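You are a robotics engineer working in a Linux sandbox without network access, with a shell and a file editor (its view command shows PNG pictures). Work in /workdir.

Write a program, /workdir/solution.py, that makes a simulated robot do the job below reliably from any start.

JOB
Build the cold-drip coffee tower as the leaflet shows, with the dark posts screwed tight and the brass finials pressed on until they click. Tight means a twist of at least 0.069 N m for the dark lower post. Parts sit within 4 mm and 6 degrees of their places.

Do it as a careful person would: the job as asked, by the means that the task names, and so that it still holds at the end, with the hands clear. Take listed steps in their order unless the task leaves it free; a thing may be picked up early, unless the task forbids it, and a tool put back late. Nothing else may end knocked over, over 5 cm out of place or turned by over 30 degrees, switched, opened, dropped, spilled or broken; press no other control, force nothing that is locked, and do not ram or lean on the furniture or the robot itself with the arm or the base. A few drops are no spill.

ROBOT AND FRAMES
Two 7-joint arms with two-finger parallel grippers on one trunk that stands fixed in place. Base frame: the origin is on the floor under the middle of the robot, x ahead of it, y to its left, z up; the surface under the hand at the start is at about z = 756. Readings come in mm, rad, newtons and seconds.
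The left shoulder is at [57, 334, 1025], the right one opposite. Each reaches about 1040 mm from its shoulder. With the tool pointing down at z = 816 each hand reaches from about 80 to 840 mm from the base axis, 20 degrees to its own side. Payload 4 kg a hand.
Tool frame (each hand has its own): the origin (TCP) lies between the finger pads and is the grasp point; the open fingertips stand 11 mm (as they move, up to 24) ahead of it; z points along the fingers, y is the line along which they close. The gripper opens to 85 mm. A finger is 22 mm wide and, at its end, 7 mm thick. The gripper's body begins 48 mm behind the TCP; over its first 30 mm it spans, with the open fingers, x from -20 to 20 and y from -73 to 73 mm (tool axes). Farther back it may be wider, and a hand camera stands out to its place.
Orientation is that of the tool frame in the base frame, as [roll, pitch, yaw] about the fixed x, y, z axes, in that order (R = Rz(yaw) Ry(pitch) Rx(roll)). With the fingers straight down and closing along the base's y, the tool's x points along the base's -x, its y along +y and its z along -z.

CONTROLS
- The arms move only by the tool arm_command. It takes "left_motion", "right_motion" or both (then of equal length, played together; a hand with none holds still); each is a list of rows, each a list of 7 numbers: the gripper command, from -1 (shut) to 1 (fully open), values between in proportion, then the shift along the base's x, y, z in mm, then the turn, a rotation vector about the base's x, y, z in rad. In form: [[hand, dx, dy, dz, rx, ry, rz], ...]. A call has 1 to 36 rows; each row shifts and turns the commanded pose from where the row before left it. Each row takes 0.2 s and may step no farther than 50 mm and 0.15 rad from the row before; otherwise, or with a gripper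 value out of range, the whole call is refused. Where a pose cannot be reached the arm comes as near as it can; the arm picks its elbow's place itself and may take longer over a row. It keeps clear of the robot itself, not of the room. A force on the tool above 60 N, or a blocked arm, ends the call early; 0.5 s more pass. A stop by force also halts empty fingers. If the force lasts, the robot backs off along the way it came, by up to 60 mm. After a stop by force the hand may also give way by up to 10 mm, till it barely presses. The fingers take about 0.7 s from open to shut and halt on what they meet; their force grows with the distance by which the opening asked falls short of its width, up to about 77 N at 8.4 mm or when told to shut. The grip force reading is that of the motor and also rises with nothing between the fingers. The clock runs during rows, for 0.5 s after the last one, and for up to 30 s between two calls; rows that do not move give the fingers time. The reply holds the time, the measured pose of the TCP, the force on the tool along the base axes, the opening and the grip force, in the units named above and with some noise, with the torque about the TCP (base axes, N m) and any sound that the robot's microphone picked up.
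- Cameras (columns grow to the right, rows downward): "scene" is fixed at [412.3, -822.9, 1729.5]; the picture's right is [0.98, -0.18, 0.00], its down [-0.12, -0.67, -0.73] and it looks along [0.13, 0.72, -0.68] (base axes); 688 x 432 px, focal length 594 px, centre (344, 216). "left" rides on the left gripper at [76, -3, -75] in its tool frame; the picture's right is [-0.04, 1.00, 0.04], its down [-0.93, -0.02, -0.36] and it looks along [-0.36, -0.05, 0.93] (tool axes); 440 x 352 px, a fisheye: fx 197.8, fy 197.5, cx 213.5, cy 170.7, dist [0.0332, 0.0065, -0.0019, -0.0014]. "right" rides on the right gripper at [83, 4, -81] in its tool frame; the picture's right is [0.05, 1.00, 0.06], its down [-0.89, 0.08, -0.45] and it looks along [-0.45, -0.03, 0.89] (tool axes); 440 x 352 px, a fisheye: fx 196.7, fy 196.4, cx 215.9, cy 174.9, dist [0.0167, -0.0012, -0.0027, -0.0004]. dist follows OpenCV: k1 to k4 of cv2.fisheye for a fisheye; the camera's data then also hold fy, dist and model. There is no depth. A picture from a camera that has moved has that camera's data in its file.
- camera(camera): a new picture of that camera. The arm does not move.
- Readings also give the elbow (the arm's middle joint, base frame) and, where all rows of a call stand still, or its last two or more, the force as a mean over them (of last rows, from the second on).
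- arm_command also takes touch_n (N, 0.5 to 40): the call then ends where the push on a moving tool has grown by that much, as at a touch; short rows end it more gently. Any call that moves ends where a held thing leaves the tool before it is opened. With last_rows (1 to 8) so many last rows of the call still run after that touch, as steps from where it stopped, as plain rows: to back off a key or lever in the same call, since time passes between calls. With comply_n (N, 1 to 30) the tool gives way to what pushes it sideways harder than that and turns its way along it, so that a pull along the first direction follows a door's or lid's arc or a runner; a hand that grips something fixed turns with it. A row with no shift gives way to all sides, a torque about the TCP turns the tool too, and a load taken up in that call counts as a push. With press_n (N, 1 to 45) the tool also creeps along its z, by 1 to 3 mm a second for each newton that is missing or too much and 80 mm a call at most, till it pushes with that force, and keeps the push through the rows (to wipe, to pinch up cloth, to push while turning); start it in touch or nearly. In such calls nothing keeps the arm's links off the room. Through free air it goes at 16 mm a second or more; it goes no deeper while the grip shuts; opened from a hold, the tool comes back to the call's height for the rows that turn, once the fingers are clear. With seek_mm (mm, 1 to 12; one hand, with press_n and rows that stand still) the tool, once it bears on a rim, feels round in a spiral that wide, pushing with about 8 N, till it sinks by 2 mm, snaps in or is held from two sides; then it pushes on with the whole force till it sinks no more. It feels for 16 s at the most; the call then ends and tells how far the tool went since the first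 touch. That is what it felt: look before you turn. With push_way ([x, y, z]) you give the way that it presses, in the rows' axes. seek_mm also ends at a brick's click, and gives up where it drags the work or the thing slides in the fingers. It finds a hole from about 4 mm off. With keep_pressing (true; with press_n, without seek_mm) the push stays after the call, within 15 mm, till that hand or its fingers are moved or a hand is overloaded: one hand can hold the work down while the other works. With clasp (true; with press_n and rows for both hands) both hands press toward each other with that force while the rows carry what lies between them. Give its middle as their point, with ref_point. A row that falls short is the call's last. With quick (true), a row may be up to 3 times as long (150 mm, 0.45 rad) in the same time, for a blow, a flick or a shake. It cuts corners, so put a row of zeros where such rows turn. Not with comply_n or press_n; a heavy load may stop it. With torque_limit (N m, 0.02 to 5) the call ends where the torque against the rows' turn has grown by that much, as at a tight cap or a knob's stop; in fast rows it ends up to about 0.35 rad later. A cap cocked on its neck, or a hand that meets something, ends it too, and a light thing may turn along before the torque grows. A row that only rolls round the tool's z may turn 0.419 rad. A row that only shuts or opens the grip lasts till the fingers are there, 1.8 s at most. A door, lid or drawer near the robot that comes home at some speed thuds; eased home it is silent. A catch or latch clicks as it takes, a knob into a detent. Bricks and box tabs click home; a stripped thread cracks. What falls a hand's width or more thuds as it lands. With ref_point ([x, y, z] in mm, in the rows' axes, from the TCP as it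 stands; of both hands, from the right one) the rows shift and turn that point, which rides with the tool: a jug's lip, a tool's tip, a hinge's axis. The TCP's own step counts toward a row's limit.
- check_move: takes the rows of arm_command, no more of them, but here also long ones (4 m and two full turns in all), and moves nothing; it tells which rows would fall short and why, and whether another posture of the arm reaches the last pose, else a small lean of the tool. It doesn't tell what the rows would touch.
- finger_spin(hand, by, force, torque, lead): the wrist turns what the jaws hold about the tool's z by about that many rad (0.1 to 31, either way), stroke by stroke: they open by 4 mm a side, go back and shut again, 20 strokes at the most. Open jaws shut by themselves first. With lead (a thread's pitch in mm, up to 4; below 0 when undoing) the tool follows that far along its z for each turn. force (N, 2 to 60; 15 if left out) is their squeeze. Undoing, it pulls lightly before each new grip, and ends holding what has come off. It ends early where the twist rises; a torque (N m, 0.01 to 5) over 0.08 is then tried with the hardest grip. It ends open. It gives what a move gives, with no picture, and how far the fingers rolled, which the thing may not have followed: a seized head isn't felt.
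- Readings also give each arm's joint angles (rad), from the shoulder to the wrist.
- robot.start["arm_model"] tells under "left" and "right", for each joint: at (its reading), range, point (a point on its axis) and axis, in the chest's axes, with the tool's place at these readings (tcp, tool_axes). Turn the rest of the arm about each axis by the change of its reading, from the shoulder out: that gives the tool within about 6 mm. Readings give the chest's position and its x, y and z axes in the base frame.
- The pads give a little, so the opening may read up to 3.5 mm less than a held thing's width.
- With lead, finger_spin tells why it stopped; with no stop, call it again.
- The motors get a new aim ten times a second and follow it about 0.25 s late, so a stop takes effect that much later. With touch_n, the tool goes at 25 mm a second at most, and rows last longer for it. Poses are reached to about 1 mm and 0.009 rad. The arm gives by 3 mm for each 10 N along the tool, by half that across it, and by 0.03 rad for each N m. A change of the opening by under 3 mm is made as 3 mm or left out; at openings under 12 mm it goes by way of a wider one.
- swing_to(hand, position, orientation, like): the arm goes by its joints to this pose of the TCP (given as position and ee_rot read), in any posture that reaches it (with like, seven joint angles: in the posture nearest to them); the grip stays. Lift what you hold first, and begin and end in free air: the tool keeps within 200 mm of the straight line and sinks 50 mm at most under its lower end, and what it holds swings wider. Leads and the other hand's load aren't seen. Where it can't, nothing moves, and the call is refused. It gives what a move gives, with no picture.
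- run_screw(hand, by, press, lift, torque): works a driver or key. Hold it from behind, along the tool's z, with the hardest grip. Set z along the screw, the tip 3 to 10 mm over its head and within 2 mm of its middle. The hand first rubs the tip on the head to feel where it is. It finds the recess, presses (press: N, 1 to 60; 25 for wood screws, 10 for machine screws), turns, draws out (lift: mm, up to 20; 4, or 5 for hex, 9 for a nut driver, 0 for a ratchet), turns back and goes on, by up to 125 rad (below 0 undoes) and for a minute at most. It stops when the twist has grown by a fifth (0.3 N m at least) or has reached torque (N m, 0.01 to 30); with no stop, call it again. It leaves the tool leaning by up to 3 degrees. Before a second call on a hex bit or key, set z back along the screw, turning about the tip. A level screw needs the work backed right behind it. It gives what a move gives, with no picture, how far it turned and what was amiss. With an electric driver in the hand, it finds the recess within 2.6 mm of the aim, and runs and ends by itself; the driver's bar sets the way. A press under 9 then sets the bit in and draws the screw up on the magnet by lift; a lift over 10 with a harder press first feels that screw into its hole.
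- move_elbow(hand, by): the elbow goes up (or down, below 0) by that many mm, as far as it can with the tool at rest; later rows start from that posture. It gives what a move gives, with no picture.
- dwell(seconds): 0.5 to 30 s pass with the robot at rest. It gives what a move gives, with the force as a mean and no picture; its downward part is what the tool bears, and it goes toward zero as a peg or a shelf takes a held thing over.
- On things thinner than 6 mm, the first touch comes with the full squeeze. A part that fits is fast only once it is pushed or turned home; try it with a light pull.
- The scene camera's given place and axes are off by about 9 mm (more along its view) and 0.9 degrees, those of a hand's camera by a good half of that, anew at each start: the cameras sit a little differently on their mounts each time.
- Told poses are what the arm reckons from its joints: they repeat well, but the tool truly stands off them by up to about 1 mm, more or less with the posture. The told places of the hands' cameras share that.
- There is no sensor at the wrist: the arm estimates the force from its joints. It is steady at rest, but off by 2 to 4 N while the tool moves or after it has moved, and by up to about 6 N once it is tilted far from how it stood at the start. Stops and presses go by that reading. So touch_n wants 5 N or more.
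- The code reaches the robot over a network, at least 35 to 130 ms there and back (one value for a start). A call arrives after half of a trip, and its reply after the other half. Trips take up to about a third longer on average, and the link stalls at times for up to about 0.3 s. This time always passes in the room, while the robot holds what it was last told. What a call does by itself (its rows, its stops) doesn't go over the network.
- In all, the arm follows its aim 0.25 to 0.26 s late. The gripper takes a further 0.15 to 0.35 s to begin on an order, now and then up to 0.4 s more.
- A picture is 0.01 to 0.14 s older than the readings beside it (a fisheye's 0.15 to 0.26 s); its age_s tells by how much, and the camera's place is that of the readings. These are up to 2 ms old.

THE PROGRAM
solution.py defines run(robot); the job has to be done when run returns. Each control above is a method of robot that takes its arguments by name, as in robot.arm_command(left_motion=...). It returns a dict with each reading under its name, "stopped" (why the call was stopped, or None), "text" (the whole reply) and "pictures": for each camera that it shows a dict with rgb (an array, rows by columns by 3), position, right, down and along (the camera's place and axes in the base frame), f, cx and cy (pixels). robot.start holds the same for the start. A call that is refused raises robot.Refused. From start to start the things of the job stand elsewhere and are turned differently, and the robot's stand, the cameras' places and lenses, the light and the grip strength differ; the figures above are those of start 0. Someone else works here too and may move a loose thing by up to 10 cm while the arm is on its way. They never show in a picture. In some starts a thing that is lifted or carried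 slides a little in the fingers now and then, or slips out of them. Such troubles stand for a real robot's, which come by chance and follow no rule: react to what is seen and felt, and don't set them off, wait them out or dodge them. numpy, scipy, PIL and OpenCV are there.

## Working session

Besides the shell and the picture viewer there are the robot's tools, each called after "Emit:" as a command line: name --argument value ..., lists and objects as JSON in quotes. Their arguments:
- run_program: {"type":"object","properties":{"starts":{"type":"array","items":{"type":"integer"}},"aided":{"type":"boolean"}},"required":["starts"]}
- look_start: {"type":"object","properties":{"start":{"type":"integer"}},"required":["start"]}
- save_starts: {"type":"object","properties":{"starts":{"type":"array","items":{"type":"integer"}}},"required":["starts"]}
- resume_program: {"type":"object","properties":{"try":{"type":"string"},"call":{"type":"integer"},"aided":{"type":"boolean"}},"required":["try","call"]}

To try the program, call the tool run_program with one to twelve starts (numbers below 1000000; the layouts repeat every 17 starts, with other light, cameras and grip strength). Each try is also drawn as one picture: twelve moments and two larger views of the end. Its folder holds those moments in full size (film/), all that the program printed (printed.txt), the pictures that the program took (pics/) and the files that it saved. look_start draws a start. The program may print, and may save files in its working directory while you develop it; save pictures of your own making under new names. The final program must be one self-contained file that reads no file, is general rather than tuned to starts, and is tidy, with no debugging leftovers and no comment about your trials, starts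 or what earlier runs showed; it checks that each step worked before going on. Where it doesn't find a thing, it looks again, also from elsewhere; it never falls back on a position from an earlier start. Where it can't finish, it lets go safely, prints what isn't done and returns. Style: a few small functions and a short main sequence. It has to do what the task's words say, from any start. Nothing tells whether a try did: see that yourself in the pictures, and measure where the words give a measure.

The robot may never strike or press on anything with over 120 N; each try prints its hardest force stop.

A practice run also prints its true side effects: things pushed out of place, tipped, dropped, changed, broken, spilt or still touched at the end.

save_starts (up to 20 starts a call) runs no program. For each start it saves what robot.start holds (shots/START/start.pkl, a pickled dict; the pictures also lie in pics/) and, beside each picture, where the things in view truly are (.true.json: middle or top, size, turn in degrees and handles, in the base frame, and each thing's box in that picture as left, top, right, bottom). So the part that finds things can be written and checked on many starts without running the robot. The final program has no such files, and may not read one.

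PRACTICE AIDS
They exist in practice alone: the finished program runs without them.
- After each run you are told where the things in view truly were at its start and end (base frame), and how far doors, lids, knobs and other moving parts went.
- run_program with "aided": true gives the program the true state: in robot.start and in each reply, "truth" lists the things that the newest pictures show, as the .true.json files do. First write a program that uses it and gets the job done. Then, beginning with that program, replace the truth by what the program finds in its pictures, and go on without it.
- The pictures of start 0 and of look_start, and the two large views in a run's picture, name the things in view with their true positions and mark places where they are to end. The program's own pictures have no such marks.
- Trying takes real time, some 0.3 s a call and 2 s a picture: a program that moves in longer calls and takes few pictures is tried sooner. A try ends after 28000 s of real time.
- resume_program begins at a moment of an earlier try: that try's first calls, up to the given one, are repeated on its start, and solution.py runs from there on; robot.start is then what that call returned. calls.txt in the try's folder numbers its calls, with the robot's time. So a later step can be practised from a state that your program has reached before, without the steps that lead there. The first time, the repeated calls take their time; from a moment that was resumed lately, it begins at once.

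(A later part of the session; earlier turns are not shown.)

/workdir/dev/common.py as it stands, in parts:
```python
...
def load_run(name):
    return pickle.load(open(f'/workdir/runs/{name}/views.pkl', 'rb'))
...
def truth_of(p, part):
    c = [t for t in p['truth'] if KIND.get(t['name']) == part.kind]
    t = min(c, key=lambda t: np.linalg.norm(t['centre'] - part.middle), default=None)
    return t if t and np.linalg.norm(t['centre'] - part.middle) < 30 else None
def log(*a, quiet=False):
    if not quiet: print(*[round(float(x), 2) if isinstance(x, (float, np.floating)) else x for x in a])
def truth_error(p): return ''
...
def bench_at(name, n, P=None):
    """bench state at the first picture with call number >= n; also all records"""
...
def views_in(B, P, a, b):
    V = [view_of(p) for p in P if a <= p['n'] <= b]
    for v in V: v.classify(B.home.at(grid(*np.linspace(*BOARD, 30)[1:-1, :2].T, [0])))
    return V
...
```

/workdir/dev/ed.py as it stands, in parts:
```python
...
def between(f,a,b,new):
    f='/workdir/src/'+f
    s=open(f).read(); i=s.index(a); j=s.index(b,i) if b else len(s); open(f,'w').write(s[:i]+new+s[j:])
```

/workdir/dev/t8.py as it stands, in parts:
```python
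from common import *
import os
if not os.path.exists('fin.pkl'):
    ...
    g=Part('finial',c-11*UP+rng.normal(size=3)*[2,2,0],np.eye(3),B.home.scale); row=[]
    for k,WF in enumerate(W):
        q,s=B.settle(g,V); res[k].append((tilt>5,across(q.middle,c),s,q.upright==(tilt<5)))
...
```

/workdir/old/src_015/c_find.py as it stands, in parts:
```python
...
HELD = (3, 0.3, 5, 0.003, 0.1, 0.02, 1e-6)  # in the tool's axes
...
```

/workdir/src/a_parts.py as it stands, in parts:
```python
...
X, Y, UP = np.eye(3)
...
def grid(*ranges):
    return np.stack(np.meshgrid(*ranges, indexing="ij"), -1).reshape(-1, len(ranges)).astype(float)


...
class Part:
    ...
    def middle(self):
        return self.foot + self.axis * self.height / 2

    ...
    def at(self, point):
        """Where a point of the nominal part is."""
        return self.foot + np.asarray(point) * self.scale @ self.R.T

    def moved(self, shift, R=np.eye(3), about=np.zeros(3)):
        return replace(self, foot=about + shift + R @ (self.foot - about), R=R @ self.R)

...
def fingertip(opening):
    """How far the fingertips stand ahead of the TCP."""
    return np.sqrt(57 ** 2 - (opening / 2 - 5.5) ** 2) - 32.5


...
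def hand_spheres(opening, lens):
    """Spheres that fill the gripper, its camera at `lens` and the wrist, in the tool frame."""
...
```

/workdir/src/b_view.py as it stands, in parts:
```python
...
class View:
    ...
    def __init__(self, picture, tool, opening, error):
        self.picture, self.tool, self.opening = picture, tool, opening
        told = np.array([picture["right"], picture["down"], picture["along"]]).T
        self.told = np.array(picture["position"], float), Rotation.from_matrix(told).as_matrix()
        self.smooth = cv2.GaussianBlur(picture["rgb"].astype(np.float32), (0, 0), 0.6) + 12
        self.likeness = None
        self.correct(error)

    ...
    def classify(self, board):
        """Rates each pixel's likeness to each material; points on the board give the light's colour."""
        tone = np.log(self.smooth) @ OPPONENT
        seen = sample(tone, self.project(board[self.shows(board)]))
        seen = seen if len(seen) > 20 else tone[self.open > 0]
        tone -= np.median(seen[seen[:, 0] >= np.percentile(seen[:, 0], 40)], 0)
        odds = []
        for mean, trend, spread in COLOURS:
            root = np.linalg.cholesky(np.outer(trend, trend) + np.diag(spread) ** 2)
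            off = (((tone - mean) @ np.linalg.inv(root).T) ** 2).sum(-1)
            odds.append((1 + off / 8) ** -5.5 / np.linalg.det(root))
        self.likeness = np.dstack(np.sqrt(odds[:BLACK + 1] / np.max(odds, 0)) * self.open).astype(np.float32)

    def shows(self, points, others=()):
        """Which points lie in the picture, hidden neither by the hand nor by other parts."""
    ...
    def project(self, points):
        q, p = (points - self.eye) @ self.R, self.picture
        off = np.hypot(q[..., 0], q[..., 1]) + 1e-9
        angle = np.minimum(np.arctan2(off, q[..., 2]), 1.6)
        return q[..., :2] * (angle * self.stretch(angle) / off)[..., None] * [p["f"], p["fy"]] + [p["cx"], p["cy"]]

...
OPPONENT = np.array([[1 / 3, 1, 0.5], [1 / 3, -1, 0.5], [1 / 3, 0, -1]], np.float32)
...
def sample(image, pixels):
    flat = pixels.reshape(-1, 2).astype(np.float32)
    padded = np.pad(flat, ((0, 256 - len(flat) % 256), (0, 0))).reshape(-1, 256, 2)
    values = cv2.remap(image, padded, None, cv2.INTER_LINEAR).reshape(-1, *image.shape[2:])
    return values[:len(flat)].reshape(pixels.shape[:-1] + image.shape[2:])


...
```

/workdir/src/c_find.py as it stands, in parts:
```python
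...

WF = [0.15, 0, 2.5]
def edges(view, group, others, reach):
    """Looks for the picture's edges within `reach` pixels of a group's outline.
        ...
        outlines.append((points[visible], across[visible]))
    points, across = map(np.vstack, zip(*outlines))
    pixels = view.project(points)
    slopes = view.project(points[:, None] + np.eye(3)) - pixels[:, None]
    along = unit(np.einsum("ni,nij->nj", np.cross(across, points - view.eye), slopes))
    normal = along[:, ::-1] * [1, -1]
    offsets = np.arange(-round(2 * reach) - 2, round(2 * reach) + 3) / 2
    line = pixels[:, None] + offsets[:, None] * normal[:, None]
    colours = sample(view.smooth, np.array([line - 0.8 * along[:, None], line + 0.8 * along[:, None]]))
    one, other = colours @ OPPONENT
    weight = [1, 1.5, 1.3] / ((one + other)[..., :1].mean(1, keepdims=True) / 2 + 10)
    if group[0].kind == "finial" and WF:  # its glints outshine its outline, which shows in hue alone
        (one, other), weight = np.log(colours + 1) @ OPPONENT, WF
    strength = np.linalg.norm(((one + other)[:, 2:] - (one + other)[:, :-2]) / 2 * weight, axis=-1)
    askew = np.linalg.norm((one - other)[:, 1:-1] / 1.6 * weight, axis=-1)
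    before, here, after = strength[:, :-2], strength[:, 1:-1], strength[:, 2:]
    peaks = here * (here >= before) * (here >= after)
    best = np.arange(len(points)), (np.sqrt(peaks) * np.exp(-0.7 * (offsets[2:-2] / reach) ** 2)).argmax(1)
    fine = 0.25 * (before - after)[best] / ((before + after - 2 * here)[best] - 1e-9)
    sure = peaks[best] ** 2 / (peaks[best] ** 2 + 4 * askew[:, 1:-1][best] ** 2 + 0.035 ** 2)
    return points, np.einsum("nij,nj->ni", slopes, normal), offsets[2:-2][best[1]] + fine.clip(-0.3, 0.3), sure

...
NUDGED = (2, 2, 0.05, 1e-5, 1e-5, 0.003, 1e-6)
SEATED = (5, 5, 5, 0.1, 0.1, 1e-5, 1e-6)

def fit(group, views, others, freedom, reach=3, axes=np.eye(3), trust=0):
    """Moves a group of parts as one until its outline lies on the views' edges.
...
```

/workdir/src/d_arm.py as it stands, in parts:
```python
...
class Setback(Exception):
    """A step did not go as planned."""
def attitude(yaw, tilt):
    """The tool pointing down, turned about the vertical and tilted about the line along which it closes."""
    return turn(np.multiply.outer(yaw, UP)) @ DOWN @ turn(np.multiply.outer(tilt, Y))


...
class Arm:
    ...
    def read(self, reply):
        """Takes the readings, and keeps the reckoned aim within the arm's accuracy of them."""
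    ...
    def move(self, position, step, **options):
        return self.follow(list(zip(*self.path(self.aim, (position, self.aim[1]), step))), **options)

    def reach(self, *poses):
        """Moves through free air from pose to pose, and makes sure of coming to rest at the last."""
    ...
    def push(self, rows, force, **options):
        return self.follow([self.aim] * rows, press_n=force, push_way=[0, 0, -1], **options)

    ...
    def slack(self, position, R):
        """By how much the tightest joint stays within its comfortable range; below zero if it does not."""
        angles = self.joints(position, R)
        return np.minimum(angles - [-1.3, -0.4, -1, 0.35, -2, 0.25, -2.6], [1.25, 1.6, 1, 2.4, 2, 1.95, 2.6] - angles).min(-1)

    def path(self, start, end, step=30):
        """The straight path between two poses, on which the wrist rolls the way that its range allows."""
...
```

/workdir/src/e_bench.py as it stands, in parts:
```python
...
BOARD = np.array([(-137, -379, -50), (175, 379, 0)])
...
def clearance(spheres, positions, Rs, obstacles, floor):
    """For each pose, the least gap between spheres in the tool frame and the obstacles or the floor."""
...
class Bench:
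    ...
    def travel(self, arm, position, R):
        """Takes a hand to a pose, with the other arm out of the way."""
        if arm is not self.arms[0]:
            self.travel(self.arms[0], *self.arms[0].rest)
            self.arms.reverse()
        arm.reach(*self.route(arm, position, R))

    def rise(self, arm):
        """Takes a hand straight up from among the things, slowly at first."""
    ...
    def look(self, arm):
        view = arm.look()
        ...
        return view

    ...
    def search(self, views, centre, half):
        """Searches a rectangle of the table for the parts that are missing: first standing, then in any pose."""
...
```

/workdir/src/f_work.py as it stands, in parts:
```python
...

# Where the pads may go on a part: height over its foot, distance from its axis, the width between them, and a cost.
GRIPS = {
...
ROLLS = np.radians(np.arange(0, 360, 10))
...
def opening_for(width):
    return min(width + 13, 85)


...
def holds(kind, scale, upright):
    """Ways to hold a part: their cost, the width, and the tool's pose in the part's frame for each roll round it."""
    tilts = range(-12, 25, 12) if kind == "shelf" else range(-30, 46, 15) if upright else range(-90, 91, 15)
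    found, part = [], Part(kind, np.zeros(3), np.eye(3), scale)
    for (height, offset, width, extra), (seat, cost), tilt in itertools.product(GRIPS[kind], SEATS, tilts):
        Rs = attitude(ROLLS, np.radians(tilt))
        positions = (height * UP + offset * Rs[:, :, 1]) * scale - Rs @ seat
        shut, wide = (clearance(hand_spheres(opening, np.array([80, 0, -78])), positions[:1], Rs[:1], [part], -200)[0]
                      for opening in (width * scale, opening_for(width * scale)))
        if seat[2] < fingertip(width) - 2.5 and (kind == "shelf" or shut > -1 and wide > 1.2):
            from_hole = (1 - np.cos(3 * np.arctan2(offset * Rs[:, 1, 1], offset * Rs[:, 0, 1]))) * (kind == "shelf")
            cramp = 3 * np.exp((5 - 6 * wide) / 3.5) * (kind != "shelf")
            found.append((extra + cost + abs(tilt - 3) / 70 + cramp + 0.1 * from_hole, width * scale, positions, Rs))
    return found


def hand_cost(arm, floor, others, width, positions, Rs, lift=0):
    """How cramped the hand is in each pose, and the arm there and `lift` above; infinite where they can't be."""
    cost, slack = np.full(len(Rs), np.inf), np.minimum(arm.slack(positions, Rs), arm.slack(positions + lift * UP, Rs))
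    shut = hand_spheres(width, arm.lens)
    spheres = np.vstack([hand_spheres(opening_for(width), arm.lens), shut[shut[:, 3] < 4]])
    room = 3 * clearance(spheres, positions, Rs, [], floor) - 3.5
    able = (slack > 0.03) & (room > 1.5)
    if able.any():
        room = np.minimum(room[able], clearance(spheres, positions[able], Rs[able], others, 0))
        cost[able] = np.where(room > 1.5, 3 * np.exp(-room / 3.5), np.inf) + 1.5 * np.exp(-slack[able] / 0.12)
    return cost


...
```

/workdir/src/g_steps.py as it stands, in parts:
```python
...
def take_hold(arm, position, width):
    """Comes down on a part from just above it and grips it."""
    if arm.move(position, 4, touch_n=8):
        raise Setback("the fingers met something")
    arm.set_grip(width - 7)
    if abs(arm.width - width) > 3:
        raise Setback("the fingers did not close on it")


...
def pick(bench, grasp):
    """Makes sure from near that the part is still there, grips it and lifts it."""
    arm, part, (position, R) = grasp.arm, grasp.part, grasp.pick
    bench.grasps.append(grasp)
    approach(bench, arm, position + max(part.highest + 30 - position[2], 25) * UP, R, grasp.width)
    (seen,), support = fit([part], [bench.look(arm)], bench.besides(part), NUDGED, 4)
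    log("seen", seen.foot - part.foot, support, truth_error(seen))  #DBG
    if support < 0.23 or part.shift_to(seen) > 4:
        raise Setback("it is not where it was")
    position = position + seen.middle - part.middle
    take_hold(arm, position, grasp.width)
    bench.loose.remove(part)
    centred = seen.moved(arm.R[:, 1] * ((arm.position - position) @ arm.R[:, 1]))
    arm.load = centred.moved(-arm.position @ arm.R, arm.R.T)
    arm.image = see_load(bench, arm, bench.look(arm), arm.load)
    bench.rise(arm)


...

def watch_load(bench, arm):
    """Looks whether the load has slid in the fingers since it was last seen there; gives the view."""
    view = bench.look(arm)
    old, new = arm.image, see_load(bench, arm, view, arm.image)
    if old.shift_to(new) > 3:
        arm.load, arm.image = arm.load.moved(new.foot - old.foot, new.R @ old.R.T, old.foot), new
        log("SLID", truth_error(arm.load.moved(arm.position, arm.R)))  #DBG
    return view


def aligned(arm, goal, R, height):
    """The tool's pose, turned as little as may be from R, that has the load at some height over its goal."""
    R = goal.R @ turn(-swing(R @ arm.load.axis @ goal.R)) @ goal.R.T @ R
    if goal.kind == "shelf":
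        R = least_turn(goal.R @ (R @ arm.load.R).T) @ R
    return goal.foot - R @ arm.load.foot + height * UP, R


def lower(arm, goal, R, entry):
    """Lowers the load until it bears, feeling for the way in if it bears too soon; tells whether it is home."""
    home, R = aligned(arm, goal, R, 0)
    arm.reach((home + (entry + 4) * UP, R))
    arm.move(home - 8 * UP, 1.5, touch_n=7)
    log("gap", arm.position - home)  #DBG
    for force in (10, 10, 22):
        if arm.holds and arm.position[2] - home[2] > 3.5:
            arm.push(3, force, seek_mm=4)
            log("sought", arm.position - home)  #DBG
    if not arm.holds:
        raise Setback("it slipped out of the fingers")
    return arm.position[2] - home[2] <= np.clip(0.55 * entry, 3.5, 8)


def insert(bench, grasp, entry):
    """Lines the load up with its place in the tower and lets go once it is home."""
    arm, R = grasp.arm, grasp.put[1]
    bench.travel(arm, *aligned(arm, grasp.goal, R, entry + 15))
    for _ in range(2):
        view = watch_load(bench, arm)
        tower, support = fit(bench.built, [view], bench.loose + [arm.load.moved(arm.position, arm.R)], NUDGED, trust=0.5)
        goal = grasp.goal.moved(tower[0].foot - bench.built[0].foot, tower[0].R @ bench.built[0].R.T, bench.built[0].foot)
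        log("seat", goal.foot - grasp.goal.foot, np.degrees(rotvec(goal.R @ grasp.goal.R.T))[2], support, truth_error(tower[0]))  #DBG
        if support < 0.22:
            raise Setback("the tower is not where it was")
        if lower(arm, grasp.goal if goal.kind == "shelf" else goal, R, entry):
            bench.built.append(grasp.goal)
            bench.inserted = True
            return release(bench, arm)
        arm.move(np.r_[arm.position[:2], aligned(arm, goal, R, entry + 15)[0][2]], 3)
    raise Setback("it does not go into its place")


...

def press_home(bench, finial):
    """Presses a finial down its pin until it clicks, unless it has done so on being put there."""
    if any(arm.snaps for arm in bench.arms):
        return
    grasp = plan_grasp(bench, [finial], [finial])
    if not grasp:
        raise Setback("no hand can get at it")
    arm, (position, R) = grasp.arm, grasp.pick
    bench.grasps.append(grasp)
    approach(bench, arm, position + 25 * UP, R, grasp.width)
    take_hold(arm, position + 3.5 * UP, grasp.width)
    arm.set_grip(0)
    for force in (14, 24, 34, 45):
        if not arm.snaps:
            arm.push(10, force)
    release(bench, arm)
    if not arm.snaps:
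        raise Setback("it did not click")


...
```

```bash
cd /workdir/dev && sed -i 's/^import os/import os, common/; s/for k,WF in enumerate(W):/for k,common.WF in enumerate(W):/' t8.py && (python t8.py None "[0.15,0,2.5]" > o1.txt & python t8.py "[0.4,1,2]" "[0.3,0,2]" > o2.txt; wait; cat o1.txt o2.txt); python sm.py 017 8 | cut -c1-1500
```

```text
start16 100 94 0.7 0.45 167/0.0 | 0.4 0.55 168/0.0
start16 144 94 0.5 0.47 169/0.0 | 0.3 0.52 174/0.0
start16 422 94 0.5 0.47 170/-0.0 | 1.1 0.51 166/0.0
start5 146 0 1.7 0.30 177/0.0 | 1.2 0.56 UP
start6 509 90 0.6 0.40 -122/0.0 | 0.6 0.54 -132/-0.0
start6 515 90 1.3 0.40 -126/-0.0 | 0.5 0.58 -131/-0.0
start6 535 90 3.9 0.37 UP | 1.1 0.61 -125/-0.0
start6 541 90 0.7 0.40 -123/-0.0 | 1.0 0.57 -126/-0.0
start8 101 0 1.6 0.43 179/1.0 | 3.4 0.27 158/0.7
start7 521 90 4.2 0.31 0/0.0 | 2.7 0.57 -2/0.0
start7 527 90 3.2 0.26 -6/0.0 | 2.5 0.53 -3/-0.0
start7 534 90 2.8 0.31 -96/0.0 | 2.9 0.53 -0/-0.0
None 42 err [0.74 1.4  1.97] score [0.3  0.49 0.61] 0.9523809523809523
[0.15, 0, 2.5] 42 err [1.08 1.99 3.39] score [0.27 0.53 0.61] 0.9761904761904762
start16 100 94 0.4 0.55 168/0.0 | 0.4 0.55 169/0.0
start16 144 94 0.3 0.51 173/0.0 | 0.3 0.52 174/0.0
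start16 422 94 1.0 0.51 166/0.0 | 1.0 0.50 166/0.0
start6 509 90 0.6 0.53 -132/-0.0 | 0.6 0.53 -132/-0.0
start6 515 90 0.5 0.57 -130/-0.0 | 0.5 0.57 -130/-0.0
start6 535 90 1.1 0.60 -125/-0.0 | 1.1 0.60 -125/-0.0
start6 541 90 0.9 0.56 -126/-0.0 | 0.9 0.56 -126/-0.0
start8 101 0 1.5 0.29 152/0.9 | 1.1 0.29 153/0.9
start7 521 90 2.7 0.54 -2/0.0 | 2.7 0.56 -2/0.0
start7 527 90 2.5 0.50 -2/-0.0 | 2.5 0.52 -2/-0.0
start7 534 90 2.9 0.51 -0/-0.0 | 2.9 0.53 0/-0.0
[0.4, 1, 2] 42 err [1.07 1.87 3.22] score [0.29 0.53 0.61] 0.9761904761904762
[0.3, 0, 2] 42 err [1.08 1.91 3.25] score [0.29 0.53 0.61] 0.9761904761904762
## 8 q3 1.39 q7 3.07 setbacks 8 [49] found finial [789.8 -425.1 770.9] 90.0 0.4 T?|
  <dark post right 0.2 t15>|[111] gap [0.9 0 8.9]|[112] sought [-4.7 3 -0.8]|
  <carafe right 0.44 t0>|[196] SLID T[-1.7 0.9 -1.6]|[198] gap [0.6 0.2 3.7]|[199] sought [1.4 -0.1 2.4]|[213] ~ revisit pale post [-1.7 0.3 -3.3] 0.43 T[1 -0.3 3.9]|
  <funnel right 0.87 t0>|[221] SLID T[-1.4 1.6 4.1]|[223] gap [0.2 0.3 -3.4]|
  <shelf left 0.7 t12>|[254] gap [-0.1 0.2 32.9]|[255] sought [-0.3 0.4 0]|
  <chamber right 1.35 t75>|[280] gap [0.7 0.1 2.5]|[289] placed [-0.4 -2.1 1.2] [-2.6 0.6] 4.36 0.55 T[-1.3 -0.1 0.5]|
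  <filter right 2.05 t15>|[314] placed [2.3 -0.1 0.4] [-0.1 -2.4] 4.32 0.54 T[0.6 0.9 0.5]t1|
  <pale post right 0.41 t30>|[379] gap [-0.3 0.3 27]|[380] sought [3.1 -9 2.1]|[388] tower [6.5 -0.3 -0] -6.08 0.42 T[0.1 1.2 0.5]|
  <shelf left 0.97 t24>|[427] revisit finial [-17.9 7.2 -0] 0.4 T?|[427] !! no hand can get at it|[442] revisit finial [0.1 0.1 -0] 0.38 T?|[442] !! no hand can get at it|[456] revisit finial [0 0.7 0] 0.36 T?|[456] !! no hand can get at it|[470] revisit finial [-0 -1.1 -0] 0.35 T?|[470] !! no hand can get at it|[484] revisit finial [0.2 0.3 -0] 0.38 T?|[484] !! no hand can get at it|[498] revisit finial [-0.1 0.2 -0] 0.39 T?|[498] !! no hand can get at it|[506] tower [0.1 -0.4 0] -0.01 0.44 T[-1.1 1.4 0.3]|[512] revisit finial [0 -0.5 -0] 0.4 T?
{'seen': [0.37, 0.38, 0.49], 'load': [0.31, 0.33, 0.46], 'seat': [0.5, 0.5, 0.61], 'tower': [0.42, 0.43, 0.56], 'placed': [0.42, 0.43, 0.54]}
```

```bash
cd /workdir/dev && cat > t9.py <<'E'
from common import *
cols=[]
D=pickle.load(open('fin.pkl','rb'))
for name,ns,c in (('017_start7',[523,534],[517.5,49,768]),('017_start6',[515],[483,-131,766]),('017_start16',[420,422],None),('017_start8',[423,425,427],None),('017_start8',[97,99,101],[d[2] for d in D if d[0]=='017_start8' and d[1]==101][0])):
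    B,P=bench_at(name,ns[0])
    if c is None: c=[p for p in B.loose if p.kind=='finial' and not p.upright][0].middle
    c=np.array(c,float)
    for n in ns:
        v=views_in(B,P,n-1,n)[0]; u=v.project(c)
        px=u+grid(np.arange(-60,60)/4,np.arange(-60,60)/4)[:,::-1].reshape(120,120,2)
        tone=np.log(v.smooth)@OPPONENT
        board=B.home.at(grid(*np.linspace(*BOARD, 30)[1:-1, :2].T, [0])); seen = sample(tone, v.project(board[v.shows(board)])); tone-= np.median(seen[seen[:, 0] >= np.percentile(seen[:, 0], 40)], 0)
        g=lambda a:np.dstack([np.clip(a*200+60,0,255).astype(np.uint8)]*3)
        t=sample(tone,px)
        cols.append(np.vstack([sample(v.picture['rgb'],px),g(t[...,2]),g(t[...,2]+1.0*(t[...,0]-0.05).clip(0))]))
cv2.imwrite('a.png',np.hstack(cols)[:,:,::-1])
E
python t9.py
```

```text
(no output)
```

View /workdir/dev/a.png

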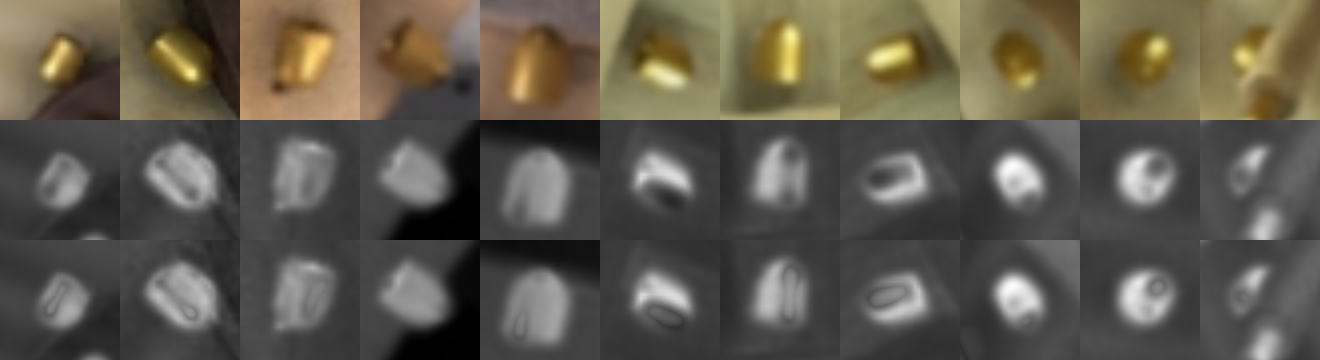

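```bash
cd /workdir/dev && python - <<'E'
import sys; sys.path.insert(0,'/workdir/dev'); from ed import *
between('c_find.py','    colours = sample(view.smooth, np.array([line','    strength =','''    lines = np.array([line - 0.8 * along[:, None], line + 0.8 * along[:, None]])
    if group[0].kind == "finial":  # its glints outshine its outline
        t = sample(view.tone, lines)
        (one, other), weight = np.tanh((t[..., 2:] + WF[0] * t[..., :1].clip(0)) / WF[1]) * WF[1], WF[2]
    else:
        one, other = sample(view.smooth, lines) @ OPPONENT
        weight = [1, 1.5, 1.3] / ((one + other)[..., :1].mean(1, keepdims=True) / 2 + 10)
''')
sub('b_view.py','        odds = []\n','        odds = []\n        self.tone = tone\n')
E
python - <<'E'
import pickle, numpy as np
D=pickle.load(open('fin.pkl','rb'))
D+=[('017_start8',n,np.array([772,-418,771.]),90,0,None) for n in (427,442,456)]
pickle.dump(D,open('fin.pkl','wb'))
E
(python t8.py "[1,9,2.5]" "[1.5,0.5,3]" > o1.txt & python t8.py "[1,0.5,3]" "[1.5,0.3,3.5]" > o2.txt; wait; paste <(cut -c1-70 o1.txt) <(cut -d' ' -f4- o2.txt) | head -n -2; tail -qn2 o1.txt o2.txt)
```

```text
start16 100 94 0.4 0.56 168/0.0 | 0.3 0.58 169/0.0	0.3 0.59 169/0.0 | 0.4 0.58 170/-0.0
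start16 144 94 0.3 0.52 173/0.0 | 0.3 0.57 172/-0.0	0.3 0.57 172/-0.0 | 0.3 0.55 171/-0.0
start16 422 94 0.9 0.52 166/0.0 | 0.4 0.59 168/0.0	0.4 0.58 168/0.0 | 0.5 0.60 169/0.0
start6 509 90 0.4 0.56 -125/0.0 | 0.1 0.56 -123/0.0	0.3 0.57 -124/0.0 | 0.3 0.54 -122/0.0
start6 515 90 0.3 0.59 -130/-0.0 | 0.3 0.59 -129/0.0	0.3 0.60 -129/0.0 | 0.4 0.54 -130/0.0
start6 535 90 0.9 0.62 -124/-0.0 | 0.7 0.62 -124/0.0	0.7 0.62 -124/0.0 | 0.8 0.58 -125/0.0
start6 541 90 0.8 0.59 -126/-0.0 | 0.7 0.61 -125/-0.0	0.7 0.61 -125/-0.0 | 0.5 0.57 -125/0.0
start8 101 0 2.7 0.31 157/0.9 | 1.8 0.54 166/1.0	3.2 0.58 -57/1.0 | 3.9 0.57 -37/1.0
start7 521 90 2.7 0.59 -2/0.0 | 2.8 0.57 1/0.0	2.8 0.57 -1/0.0 | 3.1 0.52 5/0.0
start7 527 90 2.5 0.54 -1/-0.0 | 2.9 0.52 0/-0.0	2.8 0.52 0/-0.0 | 4.3 0.46 89/0.0
start7 534 90 2.9 0.53 0/-0.0 | 2.9 0.50 3/0.0	2.9 0.50 3/0.0 | 4.5 0.42 UP
start8 427 90 1.5 0.13 -48/0.0 | 1.6 0.14 -45/-0.0	1.6 0.13 -46/-0.0 | 2.9 0.16 -3/0.0
start8 442 90 3.2 0.02 -5/0.0 | 2.4 0.01 -51/0.0	2.3 0.00 -3/-0.0 | 2.9 0.01 -50/0.0
start8 456 90 1.5 0.07 -45/0.0 | 1.4 0.07 -50/0.0	1.0 0.08 -51/0.0 | 1.1 0.07 -48/0.0
[1, 9, 2.5] 42 err [1.03 1.89 3.14] score [0.31 0.54 0.62] 0.9761904761904762
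[1.5, 0.5, 3] 42 err [0.76 1.35 1.93] score [0.54 0.68 0.74] 0.9761904761904762
[1, 0.5, 3] 42 err [0.76 1.31 3.19] score [0.58 0.68 0.74] 0.9761904761904762
[1.5, 0.3, 3.5] 42 err [0.76 1.44 3.93] score [0.55 0.66 0.74] 0.9761904761904762
```

```bash
cd /workdir/dev && python - <<'E'
import pickle, numpy as np
D=pickle.load(open('fin.pkl','rb'))[:-3]
D+=[('017_start8',n,np.array([789.8,-425.1,771.]),90,0,None) for n in (427,442,456)]
pickle.dump(D,open('fin.pkl','wb'))
E
(python t8.py "[1.5,0.5,2]"  > o1.txt & python t8.py "[1.5,0.7,1.7]" > o2.txt; wait; paste <(cut -c1-70 o1.txt) <(cut -d' ' -f4- o2.txt) | head -n -1; tail -qn1 o1.txt o2.txt)
```

```text
start16 100 94 0.3 0.58 169/0.0	0.3 0.57 169/0.0
start16 144 94 0.3 0.56 172/-0.0	0.2 0.54 172/-0.0
start16 422 94 0.4 0.58 168/0.0	0.5 0.55 168/0.0
start6 509 90 0.2 0.56 -123/0.0	0.3 0.55 -124/0.0
start6 515 90 0.3 0.59 -129/0.0	0.3 0.58 -129/-0.0
start6 535 90 0.7 0.61 -124/0.0	0.8 0.60 -124/0.0
start6 541 90 0.7 0.60 -125/-0.0	0.7 0.59 -125/-0.0
start8 101 0 2.2 0.54 -177/1.0	2.2 0.54 -175/1.0
start7 521 90 2.8 0.56 0/0.0	2.7 0.57 -1/0.0
start7 527 90 2.9 0.51 0/-0.0	2.8 0.52 -0/-0.0
start7 534 90 2.9 0.50 3/0.0	2.9 0.51 1/0.0
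start8 427 90 3.5 0.54 -8/0.0	3.7 0.53 -10/0.0
start8 442 90 2.0 0.43 UP	1.8 0.45 UP
start8 456 90 3.3 0.54 -6/-0.0	3.5 0.54 -8/-0.0
[1.5, 0.5, 2] 42 err [0.76 1.35 2.16] score [0.54 0.67 0.73] 0.9761904761904762
[1.5, 0.7, 1.7] 42 err [0.82 1.31 2.19] score [0.54 0.65 0.7 ] 0.9761904761904762
```

```bash
cd /workdir/dev && python - <<'E'
import sys; sys.path.insert(0,'/workdir/dev'); from ed import *
between('c_find.py','    if group[0].kind == "finial":','    else:\n        one, other','''    if group[0].kind == "finial":
        (one, other), weight = sample(view.gilt, lines), 1.25
''')
sub('c_find.py','WF = [0.15, 0, 2.5]\n','')
sub('b_view.py','        odds = []\n        self.tone = tone\n','        self.gilt = np.tanh(2 * tone[..., 2:] + 3 * tone[..., :1].clip(0))  # shows brass evenly, glints and all\n        odds = []\n')
sub('b_view.py','        self.likeness = None\n','        self.likeness = self.gilt = None\n')
E
cat > t9.py <<'E'
from common import *
out=[]
for d in sorted(glob.glob('../runs/01[57]_start*'))[int(sys.argv[1])::2]:
    name=d.split('/')[-1]; P=load_run(name); byn={p['n']:p for p in P}; first=False
    for l in open(d+'/log.txt'):
        m=re.match(r'\[(\d+)\] (load|==)',l)
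        if not m: continue
        if m[2]=='==': first=True; continue
        n=int(m[1]); p=byn[n]; B,_=bench_at(name,n,P); v=views_in(B,P,n,n)[0]; pos,R=v.tool
        if first:
            L=Part(**p['state']['load'][p['side']]); first=False; w=L.moved(pos,R)
            (seen,),s0=fit([w],[v],B.parts,(1.5, 0.2, 3, 0.003, L.bulk / 800, 0.02, 1e-6),6,R)
            I=seen.moved(-pos@R,R.T) if s0>0.3 else L
            (seen,),s1=fit([w],[v],B.parts,(1, 1, 1, 0.01, 0.01, 0.01, 1e-6),3)
            I2=seen.moved(-pos@R,R.T)
            t=truth_of(p,w); t0=t and t['centre'][2]-w.middle[2]
        else:
            w=L.moved(pos,R); t=truth_of(p,w); true=t0-(t['centre'][2]-w.middle[2]) if t and t0 is not None else np.nan
            S=np.arange(-2,15.)
            curves=[[fit([J.moved(pos-s*UP,R)],[v],B.parts,(1e-3,)*7,1)[1] for s in S] for J in (L,I,I2)]
            f=[fit([L.moved(pos-s*UP,R)],[v],B.parts,(1, 1, 1, 0.01, 0.01, 0.01, 1e-6),3) for s in range(0,14,2)]
            out.append((name,n,L.kind,true,np.array(curves),[(I2.moved(pos,R).middle[2]-g[0].middle[2],s) for g,s in f]))
pickle.dump(out,open(f'slide{sys.argv[1]}.pkl','wb'))
E
time (python t9.py 0 & python t9.py 1; wait)
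cat > t10.py <<'E'
import pickle,numpy as np
np.set_printoptions(suppress=True,precision=2,linewidth=200)
D=pickle.load(open('slide0.pkl','rb'))+pickle.load(open('slide1.pkl','rb')); S=np.arange(-2,15.)
print(len(D))
for name,n,kind,true,C,f in D:
    est=[(S[c.argmax()],c.max()-c[:5].max()) for c in C]; f=np.array(f); near=f[f[:,0]<2.5,1]
    est.append((f[f[:,1].argmax(),0],f[:,1].max()-(near.max() if len(near) else 0)))
    if true>2.5 or any(e[0]>2.5 and e[1]>0.02 for e in est): print(name[4:],n,kind,round(true,1),' | '.join(f'{a:.0f} {b:.2f}' for a,b in est))
E
python t10.py
```

```text
207
start0 242 shelf 3.7 3 0.02 | 3 0.05 | 4 0.05 | 3 0.49
start0 439 finial nan -2 0.00 | 2 0.00 | 2 0.00 | 6 0.04
start1 193 carafe 7.7 7 0.15 | 7 0.18 | 7 0.18 | 6 0.13
start1 200 carafe 7.1 6 0.05 | 7 0.06 | 7 0.05 | 6 0.15
start1 260 funnel -0.7 4 0.02 | 0 0.00 | 0 0.00 | 0 0.00
start11 63 dark post nan 3 0.02 | 0 0.00 | 0 0.00 | 0 0.00
start7 478 finial -0.2 3 0.06 | 3 0.05 | 3 0.05 | -0 0.00
start12 64 chamber -0.5 -1 0.00 | 0 0.00 | 9 0.03 | 0 0.00
start9 348 pale post 0.6 5 0.05 | 4 0.03 | 3 0.01 | 1 0.00
start10 396 shelf 4.3 5 0.10 | 4 0.13 | 4 0.17 | 4 0.17
start10 535 globe 0.5 10 0.04 | 0 0.00 | 0 0.00 | -0 0.00
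start2 523 finial 0.0 0 0.00 | 0 0.00 | 0 0.00 | 3 0.03
start4 276 chamber 3.2 2 0.00 | 3 0.05 | 3 0.05 | 2 0.00
start6 301 filter 3.4 4 0.08 | 2 0.00 | 2 0.00 | 4 0.02
start6 402 shelf 3.8 3 0.10 | 4 0.22 | 4 0.23 | 4 0.22
start6 426 finial nan -1 0.00 | 0 0.00 | -1 0.00 | 3 0.08
start6 457 finial -0.2 3 0.00 | 3 0.02 | 3 0.00 | 2 0.00
start6 633 lid 9.4 6 0.10 | 9 0.08 | 9 0.07 | 7 0.05
start6 640 lid 8.8 9 0.11 | 12 0.03 | 10 0.03 | 10 0.03
start8 221 funnel 0.3 -1 0.00 | -1 0.00 | -1 0.00 | 6 0.51
start8 328 pale post 1.0 8 0.03 | 0 0.00 | 1 0.00 | -0 0.00
real	0m38.587s
user	1m13.653s
sys	0m0.446s
```

```bash
cd /workdir && python - <<'E'
import re,glob
for d in sorted(glob.glob('runs/01[57]_start*')):
    L=open(d+'/log.txt').read().split('\n'); kind=''; ctx=[]
    for i,l in enumerate(L):
        if '] ==' in l: kind=re.sub(r' [\d.]+ tilt','',l.split('== ')[1].split('[')[0]); ctx=[]
        if re.search(r'\] (load|SLID|seat)',l): ctx=ctx[-2:]+[l.split()[1][:2]+l.partition(' T')[2]]
        m=re.search(r'\] gap \[(.*)\]',l)
        if m and float(m[1].split()[2])>3.5:
            s=[re.search(r'sought (.*)',x)[1] for x in L[i+1:i+7] if 'sought' in x]
            print(re.sub(' +',' ',f"{d[9:]} {l.split()[0]} {kind} {' '.join(ctx[-3:] if 'SL' in ''.join(ctx) else ctx[-2:])} gap {m[1].split()[2]} -> {s[-1] if s else ''} x{len(s)}"))
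E
```

```text
start9 [375] pale post right 30.0 lo[0. 0.2 0.1] se[-0.6 -1. -0. ] gap 29.1 -> [-0.1 -0.5 0.9] x1
start9 [464] finial right 30.0 lo[-0.7 -0. -0.5] SL[-0.3 0.7 2.4] se[-0.8 -1.2 -0.2] gap 4.7 -> [ 0.1 -5.3 -3.3] x1
start1 [195] carafe left 0.0 lo[-0.3 0.6 -7.1] SL[-0.9 0.5 -9.4] se[-1. 0.7 -0.4] gap 10.7 -> [ 1.2 -0.5 10.3] x3
start1 [202] carafe left 0.0 lo[ -0.2 1. -10.7]t2 SL[-1.1 0.6 -7.3]t2 se[-0.2 0.8 -0.4] gap 7. -> [ 0.9 -0.2 6.1] x3
start1 [286] shelf left 0.0 lo[-0.5 -1. -1. ] se[ 0.2 -1.3 -0.4] gap 33.5 -> [-4. 6.6 -0.2] x1
start10 [498] finial right 30.0 lo[ 0.1 -1. 0.3] SL[ 1.4 3.8 -1.3] se[0.5 0.5 0.3] gap 9.7 -> [-0.7 -4. 1.7] x1
start11 [827] dark post right 90.0 lo[-0.5 0.1 -1. ] SL[ 0.3 1.5 -1. ] se[ 0.2 0.4 -0.2] gap 13.1 -> [7.7 1.4 0.9] x1
start11 [879] dark post right 0.0 lo[-0.5 0.2 -0.8] se[ 0.2 0. -0.2] gap 12.4 -> [-0.4 0. -1.1] x1
start16 [224] funnel right 0.0 lo[ 0.7 -0.5 -0.2] SL[ 0.5 0.6 -3.9] se[ 1. -0.6 -0.1] gap 4.1 -> [ 1.4 -1. 3.4] x2
start16 [257] shelf left 0.0 lo[-0.5 -1.7 -0.3] se[ 0.3 -1.1 -0.1] gap 34.1 -> [-0.5 0.8 -0.2] x1
start2 [221] funnel right 15.0 lo[-0.2 -0.2 0.2] SL[-2.4 2.4 4.1] se[-0. 0.1 0.8] gap 6.4 -> [ 1.2 -2.4 -3.6] x1
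start2 [254] shelf left 0.0 lo[-0.1 -0.6 0.5] se[0.5 0.2 0.8] gap 34.3 -> [ 0.8 0.5 -0. ] x1
start2 [494] finial right 30.0 lo[ 0.8 -1. 1.2] SL[1. 3.7 0.8] se[1.7 0.1 0.9] gap 7.4 -> [ 2. -5.3 -1.7] x1
start5 [257] shelf left 0.0 lo[-0.1 -1. -0.5] se[-0.1 -0. -0.4] gap 3.9 -> [ 3. 1.7 -0.7] x1
start5 [335] pale post left 0.0 lo[ 1. -0.1 -0.3] SL[ 1.1 0.5 -3.6] se[ 1.6 0.9 -0.4] gap 34.2 -> [ 1.6 -1. 3.6] x3
start6 [304] filter right 15.0 lo[-0. -0.1 -4.1] se[-1.9 0.3 0.4] gap 4.6 -> [ 1.4 -0.7 2.3] x2
start6 [635] lid right 30.0 lo[-1. -0.2 -9. ] SL[-1.1 -0.3 -6.2] se[-2.1 -0.2 0.1] gap 6.4 -> [ 0.4 -1.1 6. ] x3
start8 [111] dark post right 15.0 lo[ 0.1 0.2 -0.1] se[-1.4 1.3 0.6] gap 8.9 -> [-4.7 3. -0.8] x1
start8 [198] carafe right 0.0 lo[0. 0.7 0.3] SL[-1.7 0.9 -1.6] se[-1.8 1. 0.6] gap 3.7 -> [ 1.4 -0.1 2.4] x1
start8 [254] shelf left 12.0 lo[2. 0.6 0.2] se[-0.2 0.8 0.6] gap 32.9 -> [-0.3 0.4 0. ] x1
start8 [379] pale post right 30.0 lo[-0.5 -0. -1.2] se[-1.8 1. 0.5] gap 27. -> [ 3.1 -9. 2.1] x1
```

```bash
cd /workdir && python - <<'E'
import re,glob
for d in sorted(glob.glob('runs/017_start*')):
    if d.endswith(('t11','t7','t12')): continue
    L=open(d+'/log.txt').read().split('\n'); last={'l':0,'r':0}; prev={}
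    for l in L:
        if '] ==' in l: kind=l.split('== ')[1].split('[')[0]
        m=re.search(r'^(\S+) +\. (\S+) (\w) (.*) t\d+ (\[.*?\]).*q3 (\S+) q7 (\S+)',l)
        if m:
            q=float(m[6])
            if abs(q)>1.45 and abs(q)>abs(last[m[3]])+0.1: print(re.sub(' +',' ',f"{d[9:]} {m[1]} {kind} {m[2]} {m[3]} {m[4]} {prev[m[3]]}->{m[5]} q3 {last[m[3]]}->{q} q7 {m[7]}"))
            last[m[3]]=q; prev[m[3]]=m[5]+m[7]
E
```

```text
start10 [2] shelf left 0.43 tilt 0.0 arm_co l 10r g85 [ 408.7 284.8 1141.4]-2.06->[ 379.1 337.9 1150.6] q3 0.6->1.94 q7 -2.54
start3 [293] chamber left 0.24 tilt 0.0 arm_co l 24r g68 [ 493.7 94.6 1002.6]-1.78->[ 214. 640.6 1180.1] q3 0.53->1.58 q7 0.8
start4 [362] pale post right 0.41 tilt 30.0 arm_co r 31r g30 [ 606.8 107.7 1075.7]-1.86->[ 214.8 -640.8 1180.7] q3 0.48->1.54 q7 0.73
start4 [413] shelf left 0.43 tilt 0.0 arm_co r 26r g30 [ 214.8 -640.8 1180.7]0.73->[ 661.3 -168.2 952.3] q3 1.54->2.28 q7 -2.3
start5 [55] lid left 1.42 tilt 30.0 arm_co r 16r g85 [ 366.2 -113.1 945. ]-0.42->[ 366.1 -112.8 943.7] q3 -0.96->-1.49 q7 1.16
start5 [107] dark post left 0.26 tilt 15.0 arm_co l 11r g10 [ 349.5 -153.3 869.5]0.65->[ 349.7 -152.9 1040.8] q3 -1.38->-1.5 q7 0.75
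start5 [235] funnel right 1.3 tilt 15.0 arm_co r 29r g66 [488.5 72.1 976.6]-1.86->[ 216.1 -641. 1178.7] q3 0.35->1.55 q7 0.74
```

```bash
cd /workdir/dev && python - <<'E'
import sys; sys.path.insert(0,'/workdir/dev'); from ed import *
# holds
between('f_work.py','# Where the pads may go on a part','ROLLS =','''# Where the pads go on a part: the height up to which they bear on it, and the width between them.
GRIPS = {"dark post": (106, 16.4), "pale post": (108, 16.4), "funnel": (24.8, 50.5), "carafe": (77.2, 43.7),
         "chamber": (80, 54.7), "globe": (89.2, 49.7), "lid": (27.5, 16.4), "filter": (91.3, 12.9),
         "finial": (14.3, 19.4), "shelf": (9.2, 58.5)}
''')
between('f_work.py','    tilts = range(-12, 25, 12)','def hand_cost','''    found, part, (top, width) = [], Part(kind, np.zeros(3), np.eye(3), scale), np.multiply(GRIPS[kind], scale)
    if kind == "shelf":  # one finger goes into its hole
        ways = grid(range(-12, 25, 12), [9, 12.5, 15.5, 18], [11], [-47.6, 47.6])
    elif upright:
        ways = grid(range(-30, 46, 15), [7, 10.5, 12.5, 13.5, 15.5, 19, 25], [11], [0])
    else:
        ways = grid(range(-105, 106, 15), [8, 12.5, 22], [5, 7.7, 14], [0])
    for tilt, overlap, inset, aside in ways * [np.pi / 180, scale, scale, scale]:
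        Rs = attitude(ROLLS, tilt)
        height = top - overlap + 1 / max(abs(np.sin(tilt)) / 11, np.cos(tilt) / inset)
        positions = height * UP + aside * Rs[:, :, 1] - (fingertip(width) - inset) * Rs[:, :, 2]
        shut, wide = (clearance(hand_spheres(opening, np.array([80, 0, -78])), positions[:1], Rs[:1], [part], -200)[0]
                      for opening in (width, opening_for(width)))
        cost = 0.55 * max(14 - overlap, 0) + (25 - overlap) / 200 + (14 - inset) / 7 * (not upright) + 0.8 * abs(tilt - 0.05)
        if kind == "shelf":
            from_holes = 1 - np.cos(3 * np.arctan2(aside * Rs[:, 1, 1], aside * Rs[:, 0, 1]))
            found.append((cost + 0.1 * from_holes, width, positions, Rs))
        elif shut > -1 and wide > 1.2:
            found.append((cost + 3 * np.exp((5 - 6 * wide) / 3.5), width, positions, Rs))
    return found


''')
sub('f_work.py','''    room = 3 * clearance(spheres, positions, Rs, [], floor) - 3.5
    able = (slack > 0.03) & (room > 1.5)''','''    room = 3 * clearance(spheres, positions, Rs, [], floor) + 1
    able = (slack > 0.03) & (room > 4)''')
sub('f_work.py','    if abs(arm.width - width) > 3:','    if not -3 < arm.width - width < 7:')
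# slides
between('f_work.py','    arm.image = see_load','def aligned','''    (image,), _ = fit([centred], [bench.look(arm)], bench.parts, HELD)
    arm.image = image.moved(-arm.position @ arm.R, arm.R.T)
    log("load", image.middle - centred.middle, [0, 0, 0], _, truth_error(centred))  #DBG
    bench.rise(arm)


def slide(bench, arm, view):
    """How far the load has slid down between the fingers since they gripped it."""
    drops = np.arange(-2, 20)
    supports = [fit([arm.image.moved(arm.position - drop * UP, arm.R)], [view], bench.parts, HELD, 1)[1] for drop in drops]
    drop = drops[np.argmax(supports - (0.02 + drops / 600) * (drops > 2))]
    log("load" if drop < 3 else "SLID", [0, 0, int(drop)], [0, 0, 0], max(supports), truth_error(arm.load.moved(arm.position, arm.R)))  #DBG
    return drop * (drop > 2)


''')
between('f_work.py','def lower(','def insert','''def lower(arm, goal, R, entry, slid):
    """Lowers the load until it bears, feeling for the way in if it bears too soon; tells whether it is home."""
    home, R = aligned(arm, goal, R, 0)
    arm.reach((home + (entry + slid + 5) * UP, R))
    arm.move(home - 8 * UP, 1.5, touch_n=7)
    log("gap", arm.position - home)  #DBG
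    seated = home[2] + max(3.5, slid + 2.5)
    for rows, force, options in [(15, 10, {})] + [(3, force, {"seek_mm": 4}) for force in (10, 10, 22)]:
        if arm.holds and arm.position[2] > seated:
            arm.push(rows, force, **options)
            log("sought", arm.position - home)  #DBG
    if not arm.holds:
        raise Setback("it slipped out of the fingers")
    return arm.position[2] <= max(seated, home[2] + min(0.55 * entry, 8))


''')
sub('f_work.py','''    bench.travel(arm, *aligned(arm, grasp.goal, R, entry + 15))
    for _ in range(2):
        view = watch_load(bench, arm)
''','''    bench.travel(arm, *aligned(arm, grasp.goal, R, entry + 20))
    for _ in range(2):
        view = bench.look(arm)
''')
sub('f_work.py','else goal, R, entry):','else goal, R, entry, slide(bench, arm, view)):')
sub('f_work.py','aligned(arm, goal, R, entry + 15)[0][2]','aligned(arm, goal, R, entry + 20)[0][2]')
sub('f_work.py','''    watch_load(bench, arm)
    lower(arm, place, R, 12)
''','''    arm.move(arm.aim[0] - 35 * UP, 1.5, touch_n=7)
''')
sub('c_find.py','SEATED =','HELD = (1, 1, 1, 0.01, 0.01, 0.01, 1e-6)\nSEATED =')
# press
between('f_work.py' if 'def press_home' in open('/workdir/src/f_work.py').read() else 'g_steps.py','def press_home','    for force in (14, 24','''def press_home(bench, finial):
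    """Presses on a finial's ball with the fingertips until it clicks, unless it has done so on being put there."""
    if any(arm.snaps for arm in bench.arms):
        return
    for lean, arm, roll in itertools.product(np.arange(0, 0.5, 0.06), bench.arms, (-np.pi / 2, np.pi / 2)):
        R = arm.leaning(finial.foot, lean, roll)
        position = finial.at(15 * UP) - (fingertip(7) + 7) * R[:, 2]
        if arm.slack(position + 20 * UP, R) > 0:
            break
    arm.grip = arm.opening = 7
    bench.travel(arm, position + 8 * UP, R)
    if not arm.move(position - 6 * UP, 1.5, touch_n=7) and not arm.snaps:
        raise Setback("the fingers missed it")
''')
E
grep -n "^def \|^class " ../src/f_work.py ../src/g_steps.py | cut -d: -f1,3 | cut -c1-60 | head -20
```

```text
../src/f_work.py:class Grasp
../src/f_work.py:def opening_for(width)
../src/f_work.py:def holds(kind, scale, upright)
../src/f_work.py:def hand_cost(arm, floor, others, width, po
../src/f_work.py:def grasp_options(bench, arm, hold, parts, 
../src/f_work.py:def approach_cost(bench, grasp, place, posi
../src/f_work.py:def plan_grasp(bench, parts, goals)
../src/g_steps.py:def approach(bench, arm, position, R, widt
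../src/g_steps.py:def take_hold(arm, position, width)
../src/g_steps.py:def release(bench, arm)
../src/g_steps.py:def pick(bench, grasp)
../src/g_steps.py:def see_load(bench, arm, view, guess)
../src/g_steps.py:def watch_load(bench, arm)
../src/g_steps.py:def aligned(arm, goal, R, height)
../src/g_steps.py:def lower(arm, goal, R, entry)
../src/g_steps.py:def insert(bench, grasp, entry)
../src/g_steps.py:def set_down(bench, arm, place, R)
../src/g_steps.py:def spin(arm)
../src/g_steps.py:def twist(arm, torque)
../src/g_steps.py:def screw_tight(bench, post)Traceback (most recent call last):
  File "<stdin>", line 34, in <module>
  File "/workdir/dev/ed.py", line 3, in sub
    s=open(f).read(); assert s.count(a)==1,(f,a,s.count(a)); open(f,'w').write(s.replace(a,b))
                             ^^^^^^^^^^^^^
AssertionError: ('/workdir/src/f_work.py', '    if abs(arm.width - width) > 3:', 0)
```

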